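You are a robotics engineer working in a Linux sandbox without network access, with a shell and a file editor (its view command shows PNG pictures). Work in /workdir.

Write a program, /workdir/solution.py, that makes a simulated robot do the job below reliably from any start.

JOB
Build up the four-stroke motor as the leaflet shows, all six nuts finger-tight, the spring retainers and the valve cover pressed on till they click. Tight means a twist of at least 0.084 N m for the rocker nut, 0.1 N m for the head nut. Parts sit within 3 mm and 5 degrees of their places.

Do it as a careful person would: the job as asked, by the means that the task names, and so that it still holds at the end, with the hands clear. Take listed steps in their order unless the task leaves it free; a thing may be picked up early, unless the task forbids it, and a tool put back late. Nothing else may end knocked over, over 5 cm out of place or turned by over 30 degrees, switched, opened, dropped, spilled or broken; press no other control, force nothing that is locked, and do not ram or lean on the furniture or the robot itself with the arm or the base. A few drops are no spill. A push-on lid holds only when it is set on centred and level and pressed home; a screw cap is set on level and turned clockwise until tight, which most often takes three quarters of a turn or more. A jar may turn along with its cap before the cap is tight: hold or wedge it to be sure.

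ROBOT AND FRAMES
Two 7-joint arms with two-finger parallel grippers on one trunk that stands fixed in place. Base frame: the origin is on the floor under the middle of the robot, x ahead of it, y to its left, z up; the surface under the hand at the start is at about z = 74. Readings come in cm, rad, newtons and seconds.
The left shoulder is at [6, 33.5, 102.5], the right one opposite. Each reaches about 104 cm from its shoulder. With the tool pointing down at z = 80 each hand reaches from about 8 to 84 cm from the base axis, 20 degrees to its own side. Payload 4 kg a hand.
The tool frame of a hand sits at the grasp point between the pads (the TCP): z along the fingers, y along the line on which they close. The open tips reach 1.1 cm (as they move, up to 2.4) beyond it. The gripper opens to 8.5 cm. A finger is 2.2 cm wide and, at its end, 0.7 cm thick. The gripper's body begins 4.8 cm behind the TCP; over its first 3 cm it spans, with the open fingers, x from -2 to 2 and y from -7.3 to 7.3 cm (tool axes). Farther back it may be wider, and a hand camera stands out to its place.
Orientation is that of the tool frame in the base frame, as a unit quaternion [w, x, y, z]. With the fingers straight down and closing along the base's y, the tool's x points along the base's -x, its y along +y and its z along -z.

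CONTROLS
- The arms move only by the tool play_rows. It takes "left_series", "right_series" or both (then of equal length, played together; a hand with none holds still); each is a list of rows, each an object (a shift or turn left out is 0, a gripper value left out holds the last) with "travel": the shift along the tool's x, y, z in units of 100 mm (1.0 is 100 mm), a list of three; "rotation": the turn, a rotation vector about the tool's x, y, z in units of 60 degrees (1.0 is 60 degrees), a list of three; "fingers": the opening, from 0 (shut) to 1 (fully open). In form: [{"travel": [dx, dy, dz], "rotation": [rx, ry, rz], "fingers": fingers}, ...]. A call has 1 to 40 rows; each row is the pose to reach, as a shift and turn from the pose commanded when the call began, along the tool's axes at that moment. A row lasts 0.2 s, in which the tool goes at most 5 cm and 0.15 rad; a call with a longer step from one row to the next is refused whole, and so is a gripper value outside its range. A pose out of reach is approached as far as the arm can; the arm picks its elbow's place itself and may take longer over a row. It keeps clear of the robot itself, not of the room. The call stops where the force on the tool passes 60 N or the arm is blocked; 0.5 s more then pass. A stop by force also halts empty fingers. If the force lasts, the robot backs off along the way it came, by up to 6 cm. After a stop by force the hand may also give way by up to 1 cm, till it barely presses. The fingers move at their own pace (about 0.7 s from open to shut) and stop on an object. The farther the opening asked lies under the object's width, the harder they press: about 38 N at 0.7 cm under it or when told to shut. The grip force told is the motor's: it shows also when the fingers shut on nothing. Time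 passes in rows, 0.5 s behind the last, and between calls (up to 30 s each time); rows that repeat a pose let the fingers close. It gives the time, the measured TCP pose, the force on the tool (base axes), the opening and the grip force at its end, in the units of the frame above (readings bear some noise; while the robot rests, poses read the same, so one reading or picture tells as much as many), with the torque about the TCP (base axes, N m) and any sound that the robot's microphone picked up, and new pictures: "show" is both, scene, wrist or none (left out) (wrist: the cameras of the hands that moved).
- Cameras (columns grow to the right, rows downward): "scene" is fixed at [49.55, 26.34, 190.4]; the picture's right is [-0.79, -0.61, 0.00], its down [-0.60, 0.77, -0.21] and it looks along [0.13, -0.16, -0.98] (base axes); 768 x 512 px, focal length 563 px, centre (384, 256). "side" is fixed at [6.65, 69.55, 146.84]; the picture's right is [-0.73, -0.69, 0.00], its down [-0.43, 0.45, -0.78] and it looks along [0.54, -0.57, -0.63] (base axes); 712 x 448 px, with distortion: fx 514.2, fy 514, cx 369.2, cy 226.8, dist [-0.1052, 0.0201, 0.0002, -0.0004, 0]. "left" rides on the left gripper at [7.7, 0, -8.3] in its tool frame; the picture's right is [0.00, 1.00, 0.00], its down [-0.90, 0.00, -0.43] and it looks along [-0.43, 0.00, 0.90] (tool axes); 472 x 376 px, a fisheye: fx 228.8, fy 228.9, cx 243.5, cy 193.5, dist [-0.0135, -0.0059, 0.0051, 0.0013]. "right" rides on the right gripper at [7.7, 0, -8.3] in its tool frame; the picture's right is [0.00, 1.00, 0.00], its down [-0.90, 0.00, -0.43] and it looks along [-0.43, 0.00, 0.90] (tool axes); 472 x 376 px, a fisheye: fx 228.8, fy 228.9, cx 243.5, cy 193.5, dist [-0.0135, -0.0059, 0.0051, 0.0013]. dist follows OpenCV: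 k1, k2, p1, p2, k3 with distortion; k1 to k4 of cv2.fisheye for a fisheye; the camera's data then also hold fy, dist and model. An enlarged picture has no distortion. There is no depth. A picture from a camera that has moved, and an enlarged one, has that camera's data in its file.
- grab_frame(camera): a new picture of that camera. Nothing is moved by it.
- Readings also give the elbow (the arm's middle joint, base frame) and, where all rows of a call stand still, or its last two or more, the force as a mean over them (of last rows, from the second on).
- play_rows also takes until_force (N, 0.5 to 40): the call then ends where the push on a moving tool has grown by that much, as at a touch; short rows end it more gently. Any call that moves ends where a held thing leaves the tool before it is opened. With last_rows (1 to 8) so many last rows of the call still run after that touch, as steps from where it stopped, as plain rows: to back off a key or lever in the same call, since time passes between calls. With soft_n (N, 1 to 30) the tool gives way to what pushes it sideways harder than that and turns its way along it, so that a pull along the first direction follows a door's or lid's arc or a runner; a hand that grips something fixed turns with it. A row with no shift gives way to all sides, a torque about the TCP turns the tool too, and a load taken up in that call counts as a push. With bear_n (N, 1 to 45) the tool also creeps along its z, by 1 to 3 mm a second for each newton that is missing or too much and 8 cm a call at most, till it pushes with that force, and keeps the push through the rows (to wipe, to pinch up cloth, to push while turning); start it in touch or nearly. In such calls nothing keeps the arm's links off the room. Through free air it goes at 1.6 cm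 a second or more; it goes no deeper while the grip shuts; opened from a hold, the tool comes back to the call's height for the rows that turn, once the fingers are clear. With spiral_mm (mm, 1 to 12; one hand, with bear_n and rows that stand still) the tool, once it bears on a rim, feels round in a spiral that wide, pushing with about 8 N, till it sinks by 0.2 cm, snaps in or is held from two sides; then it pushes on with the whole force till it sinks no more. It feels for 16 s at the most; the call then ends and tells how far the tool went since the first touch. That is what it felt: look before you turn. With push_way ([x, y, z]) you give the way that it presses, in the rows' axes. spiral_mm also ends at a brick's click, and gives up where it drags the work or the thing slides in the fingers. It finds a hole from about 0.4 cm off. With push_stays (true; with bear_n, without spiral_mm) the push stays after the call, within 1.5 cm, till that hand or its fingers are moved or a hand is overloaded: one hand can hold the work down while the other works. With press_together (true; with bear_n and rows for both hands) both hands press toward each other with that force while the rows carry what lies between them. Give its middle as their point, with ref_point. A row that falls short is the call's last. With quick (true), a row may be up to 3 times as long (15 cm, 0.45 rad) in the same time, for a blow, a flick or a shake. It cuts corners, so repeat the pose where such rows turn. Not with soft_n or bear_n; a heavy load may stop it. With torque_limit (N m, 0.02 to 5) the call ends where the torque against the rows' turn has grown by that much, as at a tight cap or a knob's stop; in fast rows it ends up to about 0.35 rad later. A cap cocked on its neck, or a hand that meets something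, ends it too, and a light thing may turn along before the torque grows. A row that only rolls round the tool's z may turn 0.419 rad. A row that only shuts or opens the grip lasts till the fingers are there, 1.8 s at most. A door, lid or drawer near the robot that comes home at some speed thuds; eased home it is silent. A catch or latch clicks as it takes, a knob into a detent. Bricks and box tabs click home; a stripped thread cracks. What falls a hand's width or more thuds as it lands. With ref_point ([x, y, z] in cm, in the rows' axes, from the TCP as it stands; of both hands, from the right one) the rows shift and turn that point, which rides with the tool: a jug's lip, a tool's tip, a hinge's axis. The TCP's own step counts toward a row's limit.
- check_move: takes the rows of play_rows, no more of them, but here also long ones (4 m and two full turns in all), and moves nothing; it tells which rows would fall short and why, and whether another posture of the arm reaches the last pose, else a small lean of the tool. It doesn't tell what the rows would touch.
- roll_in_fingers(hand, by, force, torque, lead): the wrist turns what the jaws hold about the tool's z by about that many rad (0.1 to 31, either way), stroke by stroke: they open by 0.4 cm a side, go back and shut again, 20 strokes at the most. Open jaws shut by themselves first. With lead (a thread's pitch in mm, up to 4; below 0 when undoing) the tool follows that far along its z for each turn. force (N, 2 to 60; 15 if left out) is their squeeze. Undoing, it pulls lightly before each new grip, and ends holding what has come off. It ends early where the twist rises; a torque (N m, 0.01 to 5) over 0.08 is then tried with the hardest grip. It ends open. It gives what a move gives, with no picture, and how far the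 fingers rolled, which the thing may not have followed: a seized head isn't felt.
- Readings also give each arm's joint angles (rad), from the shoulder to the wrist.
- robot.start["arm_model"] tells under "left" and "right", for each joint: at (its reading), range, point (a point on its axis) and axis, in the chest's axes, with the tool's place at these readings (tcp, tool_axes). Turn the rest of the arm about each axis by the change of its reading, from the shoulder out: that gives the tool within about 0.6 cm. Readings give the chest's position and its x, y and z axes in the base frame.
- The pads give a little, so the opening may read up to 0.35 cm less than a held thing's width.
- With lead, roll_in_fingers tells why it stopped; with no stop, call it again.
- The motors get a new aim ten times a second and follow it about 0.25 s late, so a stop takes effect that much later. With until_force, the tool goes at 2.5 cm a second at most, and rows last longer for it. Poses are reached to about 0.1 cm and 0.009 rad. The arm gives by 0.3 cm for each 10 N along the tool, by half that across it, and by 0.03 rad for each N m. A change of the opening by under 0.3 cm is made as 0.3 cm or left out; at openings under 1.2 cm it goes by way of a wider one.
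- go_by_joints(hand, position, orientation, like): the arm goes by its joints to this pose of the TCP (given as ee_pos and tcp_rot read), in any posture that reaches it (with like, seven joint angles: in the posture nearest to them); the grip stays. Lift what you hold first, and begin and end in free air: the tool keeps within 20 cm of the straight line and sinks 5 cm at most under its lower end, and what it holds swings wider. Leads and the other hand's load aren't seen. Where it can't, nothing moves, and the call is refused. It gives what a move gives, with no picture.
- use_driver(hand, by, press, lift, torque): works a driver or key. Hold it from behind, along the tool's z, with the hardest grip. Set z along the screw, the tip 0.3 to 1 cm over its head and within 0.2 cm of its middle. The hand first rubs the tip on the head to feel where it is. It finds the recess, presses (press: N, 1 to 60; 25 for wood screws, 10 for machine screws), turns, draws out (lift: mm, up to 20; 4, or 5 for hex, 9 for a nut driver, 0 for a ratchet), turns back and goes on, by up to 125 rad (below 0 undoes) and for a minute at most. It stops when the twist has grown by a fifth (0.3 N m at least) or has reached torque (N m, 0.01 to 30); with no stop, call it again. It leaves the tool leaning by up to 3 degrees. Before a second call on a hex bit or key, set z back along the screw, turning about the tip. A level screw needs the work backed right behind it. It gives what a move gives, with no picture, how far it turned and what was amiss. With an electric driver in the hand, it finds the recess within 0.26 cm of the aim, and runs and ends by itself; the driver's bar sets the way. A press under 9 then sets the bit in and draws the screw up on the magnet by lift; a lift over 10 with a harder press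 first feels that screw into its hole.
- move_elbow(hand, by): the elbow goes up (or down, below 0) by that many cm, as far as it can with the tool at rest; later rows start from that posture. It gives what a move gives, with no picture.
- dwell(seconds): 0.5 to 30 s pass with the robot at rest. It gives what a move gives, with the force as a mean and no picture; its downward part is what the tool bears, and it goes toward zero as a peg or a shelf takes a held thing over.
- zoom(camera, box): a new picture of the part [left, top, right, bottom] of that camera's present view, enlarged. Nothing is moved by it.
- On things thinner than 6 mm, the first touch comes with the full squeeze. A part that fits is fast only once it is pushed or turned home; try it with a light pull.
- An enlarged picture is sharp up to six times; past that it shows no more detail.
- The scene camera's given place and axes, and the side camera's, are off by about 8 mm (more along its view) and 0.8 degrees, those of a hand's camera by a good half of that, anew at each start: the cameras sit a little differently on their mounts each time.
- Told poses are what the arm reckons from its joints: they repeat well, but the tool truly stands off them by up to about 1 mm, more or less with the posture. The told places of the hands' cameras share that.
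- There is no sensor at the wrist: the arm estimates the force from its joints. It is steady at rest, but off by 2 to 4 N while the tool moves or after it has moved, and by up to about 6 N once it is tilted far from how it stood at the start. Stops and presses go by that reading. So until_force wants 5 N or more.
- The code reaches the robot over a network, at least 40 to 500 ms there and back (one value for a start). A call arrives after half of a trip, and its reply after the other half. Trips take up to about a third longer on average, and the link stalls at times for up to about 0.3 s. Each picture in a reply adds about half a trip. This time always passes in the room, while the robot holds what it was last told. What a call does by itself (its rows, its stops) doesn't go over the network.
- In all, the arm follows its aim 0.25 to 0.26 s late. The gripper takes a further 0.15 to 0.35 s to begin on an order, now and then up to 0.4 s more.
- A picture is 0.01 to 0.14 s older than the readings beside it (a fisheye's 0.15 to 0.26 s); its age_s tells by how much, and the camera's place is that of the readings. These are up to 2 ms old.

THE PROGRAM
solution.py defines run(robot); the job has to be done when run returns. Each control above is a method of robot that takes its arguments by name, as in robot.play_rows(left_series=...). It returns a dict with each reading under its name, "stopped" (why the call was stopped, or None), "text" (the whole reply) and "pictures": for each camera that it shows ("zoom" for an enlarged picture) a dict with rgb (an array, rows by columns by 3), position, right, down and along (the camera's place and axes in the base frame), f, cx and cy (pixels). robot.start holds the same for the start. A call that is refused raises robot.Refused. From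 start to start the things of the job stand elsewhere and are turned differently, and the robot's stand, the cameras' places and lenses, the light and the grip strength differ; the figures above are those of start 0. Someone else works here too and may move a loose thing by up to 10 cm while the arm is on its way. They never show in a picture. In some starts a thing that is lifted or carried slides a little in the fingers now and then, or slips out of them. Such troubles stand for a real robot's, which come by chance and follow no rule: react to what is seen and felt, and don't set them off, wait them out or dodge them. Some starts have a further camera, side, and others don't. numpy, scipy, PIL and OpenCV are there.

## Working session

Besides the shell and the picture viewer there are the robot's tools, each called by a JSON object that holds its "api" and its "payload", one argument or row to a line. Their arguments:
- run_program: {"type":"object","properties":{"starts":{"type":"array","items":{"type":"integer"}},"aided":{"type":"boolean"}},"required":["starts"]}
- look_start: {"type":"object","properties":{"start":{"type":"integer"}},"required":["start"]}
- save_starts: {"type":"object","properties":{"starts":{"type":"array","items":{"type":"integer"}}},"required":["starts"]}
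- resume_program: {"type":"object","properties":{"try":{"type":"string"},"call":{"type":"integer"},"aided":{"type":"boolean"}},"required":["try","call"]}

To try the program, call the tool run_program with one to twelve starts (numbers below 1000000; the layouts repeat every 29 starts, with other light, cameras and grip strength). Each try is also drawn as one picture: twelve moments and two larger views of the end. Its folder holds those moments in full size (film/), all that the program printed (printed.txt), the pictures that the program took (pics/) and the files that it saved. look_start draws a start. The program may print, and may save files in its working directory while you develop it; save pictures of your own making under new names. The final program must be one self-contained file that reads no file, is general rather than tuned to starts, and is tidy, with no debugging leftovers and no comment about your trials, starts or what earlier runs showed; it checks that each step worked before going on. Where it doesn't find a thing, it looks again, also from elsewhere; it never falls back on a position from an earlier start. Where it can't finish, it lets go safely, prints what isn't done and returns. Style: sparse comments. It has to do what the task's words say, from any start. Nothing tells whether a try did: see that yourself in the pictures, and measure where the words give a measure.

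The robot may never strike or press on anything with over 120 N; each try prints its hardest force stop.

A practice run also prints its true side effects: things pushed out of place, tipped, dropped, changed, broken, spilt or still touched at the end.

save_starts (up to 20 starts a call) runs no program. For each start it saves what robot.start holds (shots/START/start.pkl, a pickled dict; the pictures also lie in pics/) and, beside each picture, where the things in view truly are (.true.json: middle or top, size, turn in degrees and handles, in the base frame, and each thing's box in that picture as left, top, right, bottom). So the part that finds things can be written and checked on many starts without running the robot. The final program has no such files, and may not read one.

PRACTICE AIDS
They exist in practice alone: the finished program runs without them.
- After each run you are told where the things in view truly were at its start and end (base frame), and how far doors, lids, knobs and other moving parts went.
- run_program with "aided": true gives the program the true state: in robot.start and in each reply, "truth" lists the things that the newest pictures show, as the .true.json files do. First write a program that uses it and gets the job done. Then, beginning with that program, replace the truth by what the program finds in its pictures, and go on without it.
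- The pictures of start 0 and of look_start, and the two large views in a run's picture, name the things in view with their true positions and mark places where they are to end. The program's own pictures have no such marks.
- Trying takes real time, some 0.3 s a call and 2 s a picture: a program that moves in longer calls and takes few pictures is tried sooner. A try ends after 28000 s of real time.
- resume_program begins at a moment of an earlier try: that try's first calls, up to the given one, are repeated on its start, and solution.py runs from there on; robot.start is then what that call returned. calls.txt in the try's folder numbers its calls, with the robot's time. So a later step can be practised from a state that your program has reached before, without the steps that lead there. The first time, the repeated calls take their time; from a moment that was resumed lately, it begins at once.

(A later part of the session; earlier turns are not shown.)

{"api": "run_program", "payload": {
  "starts": [1160,1164,1165,1166,1169,1173,1177,1179,1181,1182,1187,1188]
}}

```text
start 1160: the program ran to its end; ended at 2311 s after 964 calls; force stops 0; side effects: none; picture: runs/037_start1160/film.png
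truly, at the start (base frame, cm): head gasket middle [69.7, 30.0, 75.7], turned -77.0 degrees; cylinder head middle [51.6, 23.4, 77.7], turned 83.0 degrees; guide plate middle [55.1, 46.3, 74.8], turned -82.0 degrees; push rod middle [71.9, -12.5, 80.1], turned -82.0 degrees; blue valve spring middle [71.9, 16.7, 75.2], turned 153.0 degrees; rocker arm middle [85.6, -32.8, 74.6], turned 66.0 degrees; push rod middle [72.5, -17.4, 80.1], turned -82.0 degrees; blue valve spring middle [50.5, -3.0, 75.2], turned -116.0 degrees; rocker arm middle [68.3, -5.7, 74.6], turned 33.0 degrees; head nut middle [48.4, 9.9, 74.8], turned -88.0 degrees; head nut middle [69.5, -31.4, 74.8], turned -179.0 degrees; head nut middle [56.2, -14.5, 74.8], turned -137.0 degrees; head nut middle [65.5, -27.4, 74.8], turned -33.0 degrees; spring retainer middle [59.9, -4.7, 74.4], turned -122.0 degrees; spring retainer middle [43.6, -25.6, 74.4], turned 135.0 degrees; rocker nut middle [70.2, 3.5, 74.6], turned 12.0 degrees
truly, at the end (base frame, cm): head gasket middle [62.0, 6.9, 83.3], turned -90.0 degrees; cylinder head middle [60.2, 6.9, 87.1], turned -90.0 degrees; guide plate middle [63.1, 6.9, 88.6], turned -90.0 degrees; push rod middle [64.5, 8.8, 84.2], turned -59.0 degrees; blue valve spring middle [59.3, 5.0, 87.6], turned 13.0 degrees; rocker arm middle [62.0, 5.0, 90.3], turned 91.0 degrees; push rod middle [64.5, 5.0, 84.2], turned -88.0 degrees; blue valve spring middle [59.3, 8.8, 87.6], turned -116.0 degrees; rocker arm middle [62.0, 8.8, 90.3], turned 91.0 degrees; head nut middle [65.8, 12.2, 87.2], turned 18.0 degrees; head nut middle [58.2, 12.2, 87.1], turned -85.0 degrees; head nut middle [65.8, 1.8, 87.1], turned -38.0 degrees; head nut middle [58.2, 1.8, 87.1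], turned 113.0 degrees; spring retainer middle [59.3, 5.0, 89.2], turned 13.0 degrees; spring retainer middle [59.3, 8.8, 89.2], turned -177.0 degrees; rocker nut middle [61.9, 5.0, 91.0], turned -4.0 degrees

start 1164: the program ran to its end; ended at 2118 s after 1020 calls; force stops 0; side effects: none; picture: runs/037_start1164/film.png
truly, at the start (base frame, cm): head gasket middle [63.5, 34.9, 75.7], turned -81.0 degrees; cylinder head middle [44.5, 35.0, 77.7], turned -174.0 degrees; guide plate middle [59.4, 50.1, 74.8], turned -83.0 degrees; push rod middle [72.8, -4.2, 80.1], turned -100.0 degrees; blue valve spring middle [73.8, 22.6, 75.2], turned -2.0 degrees; rocker arm middle [71.1, 6.5, 74.6], turned 175.0 degrees; push rod middle [71.8, -9.0, 80.1], turned -100.0 degrees; blue valve spring middle [71.3, 13.2, 75.2], turned 145.0 degrees; rocker arm middle [51.3, 13.0, 74.6], turned 1.0 degrees; head nut middle [35.1, 10.4, 74.8], turned -38.0 degrees; head nut middle [45.4, -10.2, 74.8], turned 160.0 degrees; head nut middle [49.6, 21.8, 74.8], turned 70.0 degrees; head nut middle [90.4, -22.0, 74.8], turned 163.0 degrees; spring retainer middle [60.1, -2.8, 74.4], turned -107.0 degrees; spring retainer middle [63.8, -7.3, 74.4], turned 134.0 degrees; rocker nut middle [58.2, -13.2, 74.6], turned -178.0 degrees
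truly, at the end (base frame, cm): head gasket middle [62.0, 16.9, 83.3], turned -90.0 degrees; cylinder head middle [60.3, 17.0, 87.1], turned -90.0 degrees; guide plate middle [63.2, 17.0, 88.6], turned -90.0 degrees; push rod middle [64.5, 15.1, 84.2], turned 128.0 degrees; blue valve spring middle [59.5, 15.1, 87.6], turned -22.0 degrees; rocker arm middle [62.1, 18.8, 90.3], turned 90.0 degrees; push rod middle [64.6, 18.9, 84.2], turned -83.0 degrees; blue valve spring middle [59.4, 18.9, 87.6], turned 136.0 degrees; rocker arm middle [62.0, 15.0, 90.3], turned 90.0 degrees; head nut middle [65.8, 11.8, 87.1], turned 44.0 degrees; head nut middle [65.8, 22.2, 87.1], turned -74.0 degrees; head nut middle [58.2, 22.2, 87.1], turned -134.0 degrees; head nut middle [58.2, 11.8, 87.1], turned -145.0 degrees; spring retainer middle [59.4, 18.9, 89.2], turned -85.0 degrees; spring retainer middle [59.4, 15.1, 89.2], turned 156.0 degrees; rocker nut middle [62.0, 18.9, 91.0], turned -134.0 degrees

start 1165: the program ran to its end; ended at 2205 s after 963 calls; force stops 0; side effects: none; picture: runs/037_start1165/film.png
truly, at the start (base frame, cm): head gasket middle [69.2, 22.3, 75.7], turned -83.0 degrees; cylinder head middle [52.3, 24.5, 77.7], turned 58.0 degrees; guide plate middle [67.2, 47.9, 74.8], turned -146.0 degrees; push rod middle [68.8, -26.2, 80.1], turned -88.0 degrees; blue valve spring middle [64.2, -8.6, 75.2], turned 0.0 degrees; rocker arm middle [60.3, -23.3, 74.6], turned 91.0 degrees; push rod middle [68.9, -31.2, 80.1], turned -88.0 degrees; blue valve spring middle [44.0, 10.3, 75.2], turned -167.0 degrees; rocker arm middle [63.8, -29.5, 74.6], turned -167.0 degrees; head nut middle [43.6, -32.4, 74.8], turned 157.0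 degrees; head nut middle [51.3, -9.3, 74.8], turned 120.0 degrees; head nut middle [71.0, -4.1, 74.8], turned 151.0 degrees; head nut middle [40.5, -7.5, 74.8], turned -5.0 degrees; spring retainer middle [49.1, 3.2, 74.4], turned -52.0 degrees; spring retainer middle [46.2, -9.9, 74.4], turned 73.0 degrees; rocker nut middle [50.3, -28.4, 74.6], turned -134.0 degrees
truly, at the end (base frame, cm): head gasket middle [61.9, 1.9, 83.3], turned -90.0 degrees; cylinder head middle [60.2, 1.9, 87.1], turned -90.0 degrees; guide plate middle [63.3, 2.0, 88.6], turned -90.0 degrees; push rod middle [64.7, 0.0, 84.2], turned -100.0 degrees; blue valve spring middle [59.3, 0.1, 87.6], turned 111.0 degrees; rocker arm middle [62.0, 3.8, 90.3], turned 90.0 degrees; push rod middle [64.7, 3.8, 84.2], turned -60.0 degrees; blue valve spring middle [59.4, 3.8, 87.6], turned -168.0 degrees; rocker arm middle [61.9, 0.0, 90.3], turned -90.0 degrees; head nut middle [58.2, -3.2, 87.1], turned -115.0 degrees; head nut middle [58.2, 7.2, 87.1], turned -84.0 degrees; head nut middle [65.8, -3.2, 87.1], turned -60.0 degrees; head nut middle [65.8, 7.2, 87.1], turned 95.0 degrees; spring retainer middle [59.3, 0.0, 89.2], turned 178.0 degrees; spring retainer middle [59.3, 3.8, 89.2], turned 90.0 degrees; rocker nut middle [61.9, 0.0, 91.0], turned -27.0 degrees

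start 1166: the program ran to its end; ended at 2100 s after 924 calls; force stops 0; side effects: none; picture: runs/037_start1166/film.png
truly, at the start (base frame, cm): head gasket middle [66.7, 20.4, 75.7], turned -89.0 degrees; cylinder head middle [42.1, 31.1, 77.7], turned -48.0 degrees; guide plate middle [58.1, 38.9, 74.8], turned -59.0 degrees; push rod middle [66.2, -16.7, 80.1], turned -120.0 degrees; blue valve spring middle [52.2, 5.8, 75.2], turned -150.0 degrees; rocker arm middle [44.5, -21.5, 74.6], turned -35.0 degrees; push rod middle [63.6, -20.9, 80.1], turned -120.0 degrees; blue valve spring middle [64.1, -11.7, 75.2], turned -25.0 degrees; rocker arm middle [50.2, -1.7, 74.6], turned 50.0 degrees; head nut middle [51.8, -9.5, 74.8], turned 132.0 degrees; head nut middle [58.5, -11.8, 74.8], turned 38.0 degrees; head nut middle [74.0, -2.5, 74.8], turned 150.0 degrees; head nut middle [51.9, -19.2, 74.8], turned -50.0 degrees; spring retainer middle [76.7, -8.8, 74.4], turned -132.0 degrees; spring retainer middle [58.9, 15.6, 74.4], turned -176.0 degrees; rocker nut middle [46.5, -35.9, 74.6], turned 73.0 degrees
truly, at the end (base frame, cm): head gasket middle [62.0, 1.9, 83.3], turned -90.0 degrees; cylinder head middle [60.3, 1.9, 87.1], turned -90.0 degrees; guide plate middle [63.3, 1.8, 88.6], turned -90.0 degrees; push rod middle [64.6, -0.1, 84.2], turned -145.0 degrees; blue valve spring middle [59.5, 0.0, 87.6], turned 101.0 degrees; rocker arm middle [62.0, 3.8, 90.3], turned 91.0 degrees; push rod middle [64.6, 3.7, 84.2], turned -101.0 degrees; blue valve spring middle [59.5, 3.9, 87.6], turned 5.0 degrees; rocker arm middle [62.1, 0.0, 90.3], turned 92.0 degrees; head nut middle [65.8, 7.2, 87.2], turned -141.0 degrees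; head nut middle [58.2, 7.2, 87.2], turned 159.0 degrees; head nut middle [65.8, -3.2, 87.1], turned -101.0 degrees; head nut middle [58.2, -3.2, 87.1], turned -7.0 degrees; spring retainer middle [59.4, 3.8, 89.2], turned 92.0 degrees; spring retainer middle [59.4, 0.0, 89.2], turned 125.0 degrees; rocker nut middle [62.0, 0.0, 91.0], turned -29.0 degrees

start 1169: the program ran to its end; ended at 2177 s after 1060 calls; force stops 0; side effects: none; picture: runs/037_start1169/film.png
truly, at the start (base frame, cm): head gasket middle [67.5, 26.7, 75.7], turned -118.0 degrees; cylinder head middle [48.2, 23.0, 77.7], turned 85.0 degrees; guide plate middle [54.1, 43.2, 74.8], turned 61.0 degrees; push rod middle [72.7, -21.2, 80.1], turned -102.0 degrees; blue valve spring middle [55.3, -19.9, 75.2], turned 117.0 degrees; rocker arm middle [71.6, -1.0, 74.6], turned 53.0 degrees; push rod middle [71.6, -26.1, 80.1], turned -102.0 degrees; blue valve spring middle [52.8, 10.3, 75.2], turned -105.0 degrees; rocker arm middle [62.7, -24.8, 74.6], turned -144.0 degrees; head nut middle [46.6, 6.6, 74.8], turned -142.0 degrees; head nut middle [51.1, -6.1, 74.8], turned -27.0 degrees; head nut middle [73.0, 5.5, 74.8], turned -127.0 degrees; head nut middle [41.9, -2.5, 74.8], turned 112.0 degrees; spring retainer middle [75.3, -35.6, 74.4], turned -10.0 degrees; spring retainer middle [69.4, -7.2, 74.4], turned -36.0 degrees; rocker nut middle [64.1, -5.8, 74.6], turned 76.0 degrees
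truly, at the end (base frame, cm): head gasket middle [62.0, 6.9, 83.3], turned -90.0 degrees; cylinder head middle [60.3, 7.0, 87.1], turned -90.0 degrees; guide plate middle [63.2, 7.1, 88.6], turned -90.0 degrees; push rod middle [64.6, 5.2, 84.2], turned -131.0 degrees; blue valve spring middle [59.4, 8.9, 87.6], turned 68.0 degrees; rocker arm middle [62.0, 8.9, 90.3], turned -89.0 degrees; push rod middle [64.5, 9.0, 84.2], turned -99.0 degrees; blue valve spring middle [59.3, 5.1, 87.6], turned -106.0 degrees; rocker arm middle [62.0, 5.1, 90.3], turned -89.0 degrees; head nut middle [58.2, 12.2, 87.2], turned -21.0 degrees; head nut middle [65.8, 1.8, 87.1], turned 92.0 degrees; head nut middle [58.2, 1.8, 87.1], turned -126.0 degrees; head nut middle [65.8, 12.2, 87.2], turned -130.0 degrees; spring retainer middle [59.3, 8.9, 89.2], turned 20.0 degrees; spring retainer middle [59.4, 5.1, 89.2], turned -97.0 degrees; rocker nut middle [62.0, 5.1, 91.0], turned -73.0 degrees

start 1173: the program ran to its end; ended at 2547 s after 1233 calls; force stops 0; side effects: none; picture: runs/037_start1173/film.png
truly, at the start (base frame, cm): head gasket middle [70.7, 23.4, 75.7], turned -94.0 degrees; cylinder head middle [48.0, 28.9, 77.7], turned -106.0 degrees; guide plate middle [58.4, 47.1, 74.8], turned 179.0 degrees; push rod middle [73.3, -21.0, 80.1], turned -92.0 degrees; blue valve spring middle [56.8, -24.4, 75.2], turned -105.0 degrees; rocker arm middle [68.8, -10.4, 74.6], turned 14.0 degrees; push rod middle [73.1, -26.0, 80.1], turned -92.0 degrees; blue valve spring middle [50.2, 10.0, 75.2], turned 12.0 degrees; rocker arm middle [39.9, -18.9, 74.6], turned -4.0 degrees; head nut middle [51.6, -25.9, 74.8], turned -161.0 degrees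; head nut middle [59.2, -7.7, 74.8], turned -8.0 degrees; head nut middle [51.5, -15.2, 74.8], turned 126.0 degrees; head nut middle [61.9, -24.5, 74.8], turned -82.0 degrees; spring retainer middle [52.5, 1.7, 74.4], turned 31.0 degrees; spring retainer middle [71.4, 5.7, 74.4], turned 164.0 degrees; rocker nut middle [73.8, 10.8, 74.6], turned 55.0 degrees
truly, at the end (base frame, cm): head gasket middle [62.0, 6.9, 83.3], turned -90.0 degrees; cylinder head middle [60.3, 6.9, 87.1], turned -90.0 degrees; guide plate middle [63.3, 6.9, 88.6], turned -91.0 degrees; push rod middle [64.6, 8.8, 84.2], turned -112.0 degrees; blue valve spring middle [59.4, 8.8, 87.6], turned -114.0 degrees; rocker arm middle [62.0, 5.0, 90.3], turned 90.0 degrees; push rod middle [64.6, 5.0, 84.2], turned -92.0 degrees; blue valve spring middle [59.4, 5.1, 87.6], turned -98.0 degrees; rocker arm middle [62.0, 8.8, 90.3], turned 91.0 degrees; head nut middle [58.2, 1.8, 87.1], turned -66.0 degrees; head nut middle [58.2, 12.2, 87.1], turned 96.0 degrees; head nut middle [65.8, 12.2, 87.1], turned -133.0 degrees; head nut middle [65.8, 1.8, 87.1], turned 24.0 degrees; spring retainer middle [59.4, 8.8, 89.2], turned -133.0 degrees; rocker nut middle [62.0, 5.0, 91.0], turned -66.0 degrees; rocker nut middle [62.0, 8.8, 91.0], turned 26.0 degrees

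start 1177: the program ran to its end; ended at 1972 s after 899 calls; force stops 0; side effects: none; picture: runs/037_start1177/film.png
truly, at the start (base frame, cm): head gasket middle [71.0, 36.5, 75.7], turned -90.0 degrees; cylinder head middle [46.3, 29.7, 77.7], turned 14.0 degrees; guide plate middle [56.5, 56.7, 74.8], turned -173.0 degrees; push rod middle [67.8, -12.7, 80.1], turned -113.0 degrees; blue valve spring middle [67.9, -25.5, 75.2], turned -3.0 degrees; rocker arm middle [52.4, -22.4, 74.6], turned -160.0 degrees; push rod middle [65.8, -17.2, 80.1], turned -113.0 degrees; blue valve spring middle [74.4, 17.9, 75.2], turned -10.0 degrees; rocker arm middle [86.1, -21.8, 74.6], turned 149.0 degrees; head nut middle [77.3, 7.2, 74.8], turned 68.0 degrees; head nut middle [59.5, 4.6, 74.8], turned 146.0 degrees; head nut middle [72.0, 12.7, 74.8], turned -71.0 degrees; head nut middle [66.5, 2.4, 74.8], turned 17.0 degrees; spring retainer middle [72.4, 3.7, 74.4], turned -46.0 degrees; spring retainer middle [54.6, -5.4, 74.4], turned 112.0 degrees; rocker nut middle [45.1, -1.3, 74.6], turned -34.0 degrees
truly, at the end (base frame, cm): head gasket middle [62.0, 17.0, 83.3], turned -90.0 degrees; cylinder head middle [60.3, 17.0, 87.1], turned -90.0 degrees; guide plate middle [63.3, 17.0, 88.6], turned -90.0 degrees; push rod middle [64.7, 18.9, 84.2], turned -92.0 degrees; blue valve spring middle [59.5, 15.2, 87.6], turned 28.0 degrees; rocker arm middle [62.0, 18.9, 90.3], turned -89.0 degrees; push rod middle [64.6, 15.0, 84.2], turned -89.0 degrees; blue valve spring middle [59.5, 19.0, 87.6], turned 30.0 degrees; rocker arm middle [62.1, 15.1, 90.3], turned -89.0 degrees; head nut middle [58.2, 11.8, 87.2], turned 38.0 degrees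; head nut middle [58.2, 22.2, 87.1], turned -63.0 degrees; head nut middle [65.8, 22.2, 87.1], turned 56.0 degrees; head nut middle [65.8, 11.8, 87.1], turned 165.0 degrees; spring retainer middle [59.4, 15.1, 89.2], turned 120.0 degrees; spring retainer middle [59.4, 18.9, 89.2], turned 148.0 degrees; rocker nut middle [62.0, 18.9, 91.0], turned 100.0 degrees

start 1179: the program ran to its end; ended at 1979 s after 883 calls; force stops 0; side effects: none; picture: runs/037_start1179/film.png
truly, at the start (base frame, cm): head gasket middle [72.6, 32.8, 75.7], turned -93.0 degrees; cylinder head middle [57.4, 28.8, 77.7], turned 8.0 degrees; guide plate middle [47.5, 6.9, 74.8], turned -133.0 degrees; push rod middle [75.8, -17.4, 80.1], turned -85.0 degrees; blue valve spring middle [60.9, -3.1, 75.2], turned 145.0 degrees; rocker arm middle [55.5, 3.8, 74.6], turned 144.0 degrees; push rod middle [76.2, -22.4, 80.1], turned -85.0 degrees; blue valve spring middle [74.0, -5.9, 75.2], turned 129.0 degrees; rocker arm middle [67.4, -21.7, 74.6], turned 10.0 degrees; head nut middle [41.8, -8.4, 74.8], turned -118.0 degrees; head nut middle [41.4, -16.4, 74.8], turned -62.0 degrees; head nut middle [64.4, -14.1, 74.8], turned 112.0 degrees; head nut middle [45.5, -2.2, 74.8], turned 113.0 degrees; spring retainer middle [65.5, -5.3, 74.4], turned 9.0 degrees; spring retainer middle [60.0, -17.6, 74.4], turned 97.0 degrees; rocker nut middle [54.3, 10.5, 74.6], turned -85.0 degrees
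truly, at the end (base frame, cm): head gasket middle [67.0, 12.0, 83.3], turned -90.0 degrees; cylinder head middle [65.3, 11.9, 87.1], turned -90.0 degrees; guide plate middle [68.2, 11.9, 88.6], turned -90.0 degrees; push rod middle [69.5, 9.9, 84.2], turned -34.0 degrees; blue valve spring middle [64.4, 13.9, 87.6], turned 94.0 degrees; rocker arm middle [67.0, 13.8, 90.3], turned -90.0 degrees; push rod middle [69.6, 13.7, 84.2], turned -137.0 degrees; blue valve spring middle [64.4, 10.1, 87.6], turned 118.0 degrees; rocker arm middle [67.0, 10.1, 90.3], turned -88.0 degrees; head nut middle [63.2, 17.2, 87.2], turned -10.0 degrees; head nut middle [70.8, 6.8, 87.1], turned 37.0 degrees; head nut middle [63.2, 6.8, 87.1], turned 168.0 degrees; head nut middle [70.8, 17.2, 87.1], turned -135.0 degrees; spring retainer middle [64.4, 13.8, 89.2], turned 20.0 degrees; spring retainer middle [64.4, 10.0, 89.2], turned 127.0 degrees; rocker nut middle [67.0, 13.8, 91.0], turned -59.0 degrees

start 1181: the program ran to its end; ended at 2003 s after 945 calls; force stops 0; side effects: none; picture: runs/037_start1181/film.png
truly, at the start (base frame, cm): head gasket middle [68.6, 37.2, 75.7], turned -100.0 degrees; cylinder head middle [45.5, 36.5, 77.7], turned 57.0 degrees; guide plate middle [45.9, 56.7, 74.8], turned -61.0 degrees; push rod middle [72.6, -12.8, 80.1], turned -93.0 degrees; blue valve spring middle [55.8, 6.4, 75.2], turned -77.0 degrees; rocker arm middle [44.7, -16.8, 74.6], turned 37.0 degrees; push rod middle [72.3, -17.5, 80.1], turned -93.0 degrees; blue valve spring middle [54.0, -23.5, 75.2], turned -161.0 degrees; rocker arm middle [60.4, -13.3, 74.6], turned -140.0 degrees; head nut middle [50.2, 20.4, 74.8], turned -1.0 degrees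; head nut middle [59.6, -2.4, 74.8], turned 161.0 degrees; head nut middle [80.3, 5.2, 74.8], turned 104.0 degrees; head nut middle [44.2, 14.3, 74.8], turned 130.0 degrees; spring retainer middle [37.4, 4.8, 74.4], turned -61.0 degrees; spring retainer middle [54.5, -0.3, 74.4], turned 141.0 degrees; rocker nut middle [63.8, 6.2, 74.6], turned 142.0 degrees
truly, at the end (base frame, cm): head gasket middle [62.1, 17.0, 83.3], turned -90.0 degrees; cylinder head middle [60.3, 17.0, 87.1], turned -90.0 degrees; guide plate middle [63.2, 16.9, 88.6], turned -90.0 degrees; push rod middle [64.6, 15.0, 84.2], turned -132.0 degrees; blue valve spring middle [59.5, 15.1, 87.6], turned 42.0 degrees; rocker arm middle [62.0, 18.8, 90.3], turned 91.0 degrees; push rod middle [64.5, 18.9, 84.2], turned -21.0 degrees; blue valve spring middle [59.4, 18.8, 87.6], turned -119.0 degrees; rocker arm middle [62.0, 15.0, 90.3], turned -89.0 degrees; head nut middle [58.2, 22.2, 87.1], turned -16.0 degrees; head nut middle [65.8, 22.2, 87.2], turned -132.0 degrees; head nut middle [58.2, 11.8, 87.1], turned 95.0 degrees; head nut middle [65.8, 11.8, 87.1], turned -137.0 degrees; spring retainer middle [59.4, 15.1, 89.2], turned -22.0 degrees; spring retainer middle [59.4, 18.9, 89.2], turned 151.0 degrees; rocker nut middle [62.0, 15.1, 91.0], turned -84.0 degrees

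start 1182: the program ran to its end; ended at 2274 s after 880 calls; force stops 0; side effects: none; picture: runs/037_start1182/film.png
truly, at the start (base frame, cm): head gasket middle [70.5, 20.4, 75.7], turned -85.0 degrees; cylinder head middle [40.4, 20.8, 77.7], turned -91.0 degrees; guide plate middle [45.6, 1.3, 74.8], turned 176.0 degrees; push rod middle [72.5, -24.9, 80.1], turned -96.0 degrees; blue valve spring middle [63.1, 9.5, 75.2], turned -106.0 degrees; rocker arm middle [54.5, -37.7, 74.6], turned -10.0 degrees; push rod middle [71.9, -29.8, 80.1], turned -96.0 degrees; blue valve spring middle [71.5, -43.3, 75.2], turned -127.0 degrees; rocker arm middle [59.6, -24.4, 74.6], turned 25.0 degrees; head nut middle [52.0, -46.3, 74.8], turned 49.0 degrees; head nut middle [69.5, 0.8, 74.8], turned -7.0 degrees; head nut middle [38.1, -14.6, 74.8], turned 176.0 degrees; head nut middle [44.2, -29.1, 74.8], turned 114.0 degrees; spring retainer middle [46.0, -39.8, 74.4], turned 91.0 degrees; spring retainer middle [65.4, -30.6, 74.4], turned 34.0 degrees; rocker nut middle [43.0, -4.1, 74.6], turned -1.0 degrees
truly, at the end (base frame, cm): head gasket middle [62.1, -3.0, 83.3], turned -90.0 degrees; cylinder head middle [60.3, -3.0, 87.1], turned -90.0 degrees; guide plate middle [63.2, -2.9, 88.6], turned -91.0 degrees; push rod middle [64.6, -1.1, 84.2], turned 140.0 degrees; blue valve spring middle [59.4, -4.8, 87.6], turned -136.0 degrees; rocker arm middle [62.0, -4.9, 90.3], turned -90.0 degrees; push rod middle [64.5, -4.8, 84.2], turned -102.0 degrees; blue valve spring middle [59.4, -1.0, 87.6], turned -78.0 degrees; rocker arm middle [62.0, -1.1, 90.3], turned 90.0 degrees; head nut middle [65.8, -8.2, 87.1], turned -137.0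 degrees; head nut middle [65.8, 2.2, 87.1], turned 95.0 degrees; head nut middle [58.2, 2.2, 87.1], turned -96.0 degrees; head nut middle [58.2, -8.2, 87.1], turned -178.0 degrees; spring retainer middle [59.4, -4.9, 89.2], turned 112.0 degrees; spring retainer middle [59.4, -1.1, 89.2], turned 114.0 degrees; rocker nut middle [62.0, -1.1, 91.0], turned -63.0 degrees

start 1187: the program ran to its end; ended at 1912 s after 895 calls; force stops 0; side effects: none; picture: runs/037_start1187/film.png
truly, at the start (base frame, cm): head gasket middle [68.7, 28.3, 75.7], turned -110.0 degrees; cylinder head middle [43.6, 22.1, 77.7], turned 179.0 degrees; guide plate middle [47.4, 40.6, 74.8], turned 47.0 degrees; push rod middle [71.7, -22.0, 80.1], turned -88.0 degrees; blue valve spring middle [66.4, -3.5, 75.2], turned 144.0 degrees; rocker arm middle [81.5, 0.4, 74.6], turned 101.0 degrees; push rod middle [71.8, -27.0, 80.1], turned -88.0 degrees; blue valve spring middle [67.0, -25.7, 75.2], turned -132.0 degrees; rocker arm middle [57.4, -7.9, 74.6], turned -88.0 degrees; head nut middle [73.0, 0.5, 74.8], turned -25.0 degrees; head nut middle [58.5, -19.5, 74.8], turned 95.0 degrees; head nut middle [43.4, 8.0, 74.8], turned -125.0 degrees; head nut middle [44.2, -19.2, 74.8], turned -28.0 degrees; spring retainer middle [53.7, 1.9, 74.4], turned -34.0 degrees; spring retainer middle [82.2, -32.1, 74.4], turned -118.0 degrees; rocker nut middle [51.8, -15.6, 74.6], turned -180.0 degrees
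truly, at the end (base frame, cm): head gasket middle [62.0, 7.0, 83.3], turned -90.0 degrees; cylinder head middle [60.3, 7.0, 87.1], turned -90.0 degrees; guide plate middle [63.3, 6.9, 88.6], turned -91.0 degrees; push rod middle [64.6, 5.0, 84.2], turned -93.0 degrees; blue valve spring middle [59.5, 5.1, 87.6], turned -28.0 degrees; rocker arm middle [62.0, 5.0, 90.3], turned 91.0 degrees; push rod middle [64.7, 8.7, 84.2], turned -80.0 degrees; blue valve spring middle [59.4, 8.9, 87.6], turned -152.0 degrees; rocker arm middle [62.0, 8.8, 90.3], turned -90.0 degrees; head nut middle [58.2, 1.8, 87.1], turned 85.0 degrees; head nut middle [58.2, 12.2, 87.1], turned -144.0 degrees; head nut middle [65.8, 1.8, 87.2], turned 7.0 degrees; head nut middle [65.8, 12.2, 87.2], turned 107.0 degrees; spring retainer middle [59.4, 8.9, 89.2], turned -133.0 degrees; spring retainer middle [59.4, 5.1, 89.2], turned 123.0 degrees; rocker nut middle [62.0, 5.1, 91.0], turned -73.0 degrees

start 1188: the program ran to its end; ended at 2640 s after 1113 calls; force stops 0; side effects: none; picture: runs/037_start1188/film.png
truly, at the start (base frame, cm): head gasket middle [69.4, 20.5, 75.7], turned -117.0 degrees; cylinder head middle [41.1, 19.9, 77.7], turned -142.0 degrees; guide plate middle [50.1, 40.9, 74.8], turned -44.0 degrees; push rod middle [70.4, -28.3, 80.1], turned -59.0 degrees; blue valve spring middle [42.4, -18.1, 75.2], turned 74.0 degrees; rocker arm middle [74.4, -9.8, 74.6], turned -120.0 degrees; push rod middle [72.9, -32.6, 80.1], turned -59.0 degrees; blue valve spring middle [58.0, -7.4, 75.2], turned -125.0 degrees; rocker arm middle [53.0, -31.5, 74.6], turned -116.0 degrees; head nut middle [76.8, -15.4, 74.8], turned -120.0 degrees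; head nut middle [47.4, 7.3, 74.8], turned -92.0 degrees; head nut middle [78.1, 3.6, 74.8], turned -107.0 degrees; head nut middle [54.7, -23.6, 74.8], turned -30.0 degrees; spring retainer middle [47.9, -1.4, 74.4], turned 122.0 degrees; spring retainer middle [83.8, -41.3, 74.4], turned 160.0 degrees; rocker nut middle [77.1, -0.7, 74.6], turned -51.0 degrees
truly, at the end (base frame, cm): head gasket middle [67.1, 2.0, 83.3], turned -90.0 degrees; cylinder head middle [65.4, 1.9, 87.1], turned -90.0 degrees; guide plate middle [68.4, 1.9, 88.6], turned -90.0 degrees; push rod middle [69.7, 0.0, 84.2], turned -49.0 degrees; blue valve spring middle [64.5, 3.8, 87.6], turned 94.0 degrees; rocker arm middle [67.1, 3.8, 90.3], turned -90.0 degrees; push rod middle [69.7, 3.8, 84.2], turned -17.0 degrees; blue valve spring middle [64.6, 0.1, 87.6], turned -1.0 degrees; rocker arm middle [67.1, 0.0, 90.3], turned -89.0 degrees; head nut middle [63.2, -3.2, 87.1], turned 115.0 degrees; head nut middle [70.8, 7.2, 87.1], turned 5.0 degrees; head nut middle [63.2, 7.2, 87.1], turned -146.0 degrees; head nut middle [70.8, -3.2, 87.1], turned 116.0 degrees; spring retainer middle [64.5, 3.8, 89.2], turned 127.0 degrees; spring retainer middle [64.5, 0.0, 89.2], turned 114.0 degrees; rocker nut middle [67.1, 0.0, 91.0], turned 160.0 degrees
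```

```bash
cd /workdir && cmp solution.py v/final_037.py && echo same && ls -d runs/037_start* && for d in runs/037_start*; do echo "$d $(wc -c < $d/printed.txt) bytes printed; $(wc -l < $d/calls.txt) calls; last film: $(ls $d/film | sort | tail -1)"; done; ls runs/037_start1160; ls runs/037_start1160/film
```

```text
same
runs/037_start1160
runs/037_start1164
runs/037_start1165
runs/037_start1166
runs/037_start1169
runs/037_start1173
runs/037_start1177
runs/037_start1179
runs/037_start1181
runs/037_start1182
runs/037_start1187
runs/037_start1188
runs/037_start1160 0 bytes printed; 964 calls; last film: 11_2311s.png
runs/037_start1164 0 bytes printed; 1020 calls; last film: 11_2118s.png
runs/037_start1165 0 bytes printed; 963 calls; last film: 11_2205s.png
runs/037_start1166 0 bytes printed; 924 calls; last film: 11_2100s.png
runs/037_start1169 0 bytes printed; 1060 calls; last film: 11_2177s.png
runs/037_start1173 0 bytes printed; 1233 calls; last film: 11_2547s.png
runs/037_start1177 0 bytes printed; 899 calls; last film: 11_1972s.png
runs/037_start1179 0 bytes printed; 883 calls; last film: 11_1979s.png
runs/037_start1181 0 bytes printed; 945 calls; last film: 11_2003s.png
runs/037_start1182 0 bytes printed; 880 calls; last film: 11_2274s.png
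runs/037_start1187 0 bytes printed; 895 calls; last film: 11_1912s.png
runs/037_start1188 0 bytes printed; 1113 calls; last film: 11_2640s.png
calls.txt
film
film.png
pics
printed.txt
solution.py
00_0s.png
01_51s.png
02_97s.png
03_199s.png
04_333s.png
05_514s.png
06_757s.png
07_947s.png
08_1173s.png
09_1538s.png
10_1890s.png
11_2311s.png
```

```bash
cd /workdir && python - <<'E'
from PIL import Image, ImageDraw
import glob
ds=sorted(glob.glob('runs/037_start*'))
ims=[]
for d in ds:
    f=sorted(glob.glob(d+'/film/*.png'))[-1]
    im=Image.open(f).convert('RGB')
    print(d,im.size,Image.open(d+'/film.png').size,len(glob.glob(d+'/pics/*.png')))
    ims.append(im)
w,h=ims[0].size
W=520;H=int(h*W/w)
M=Image.new('RGB',(W*3,H*4))
for i,(d,im) in enumerate(zip(ds,ims)):
    t=im.resize((W,H),Image.LANCZOS)
    ImageDraw.Draw(t).text((4,4),d[-4:],fill=(255,255,0))
    M.paste(t,((i%3)*W,(i//3)*H))
M.save('v/a.png')
E
head -20 runs/037_start1173/calls.txt; ls runs/037_start1173/pics | tail -12
```

```text
runs/037_start1160 (640, 400) (1280, 1000) 195
runs/037_start1164 (640, 400) (1280, 1000) 187
runs/037_start1165 (640, 400) (1280, 1000) 189
runs/037_start1166 (640, 400) (1280, 1000) 170
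runs/037_start1169 (640, 400) (1280, 1000) 178
runs/037_start1173 (640, 400) (1280, 1000) 302
runs/037_start1177 (640, 400) (1280, 1000) 170
runs/037_start1179 (640, 400) (1280, 1000) 166
runs/037_start1181 (640, 400) (1280, 1000) 174
runs/037_start1182 (640, 400) (1280, 1000) 168
runs/037_start1187 (640, 400) (1280, 1000) 171
runs/037_start1188 (640, 400) (1280, 1000) 211
1 3.3 s go_by_joints
2 6.8 s go_by_joints
3 10.2 s play_rows
4 11.4 s dwell
5 12.2 s play_rows
6 12.4 s zoom
7 13.9 s play_rows
8 14.1 s zoom
9 15.6 s play_rows
10 15.8 s zoom
11 18.2 s play_rows
12 21.6 s play_rows
13 22.8 s dwell
14 23.7 s play_rows
15 23.8 s zoom
16 25.4 s play_rows
17 25.5 s zoom
18 26.9 s play_rows
19 27.0 s zoom
20 29.2 s play_rows
966_zoom.json
966_zoom.png
969_zoom.json
969_zoom.png
976_zoom.json
976_zoom.png
977_zoom.json
977_zoom.png
992_zoom.json
992_zoom.png
997_zoom.json
997_zoom.png
```

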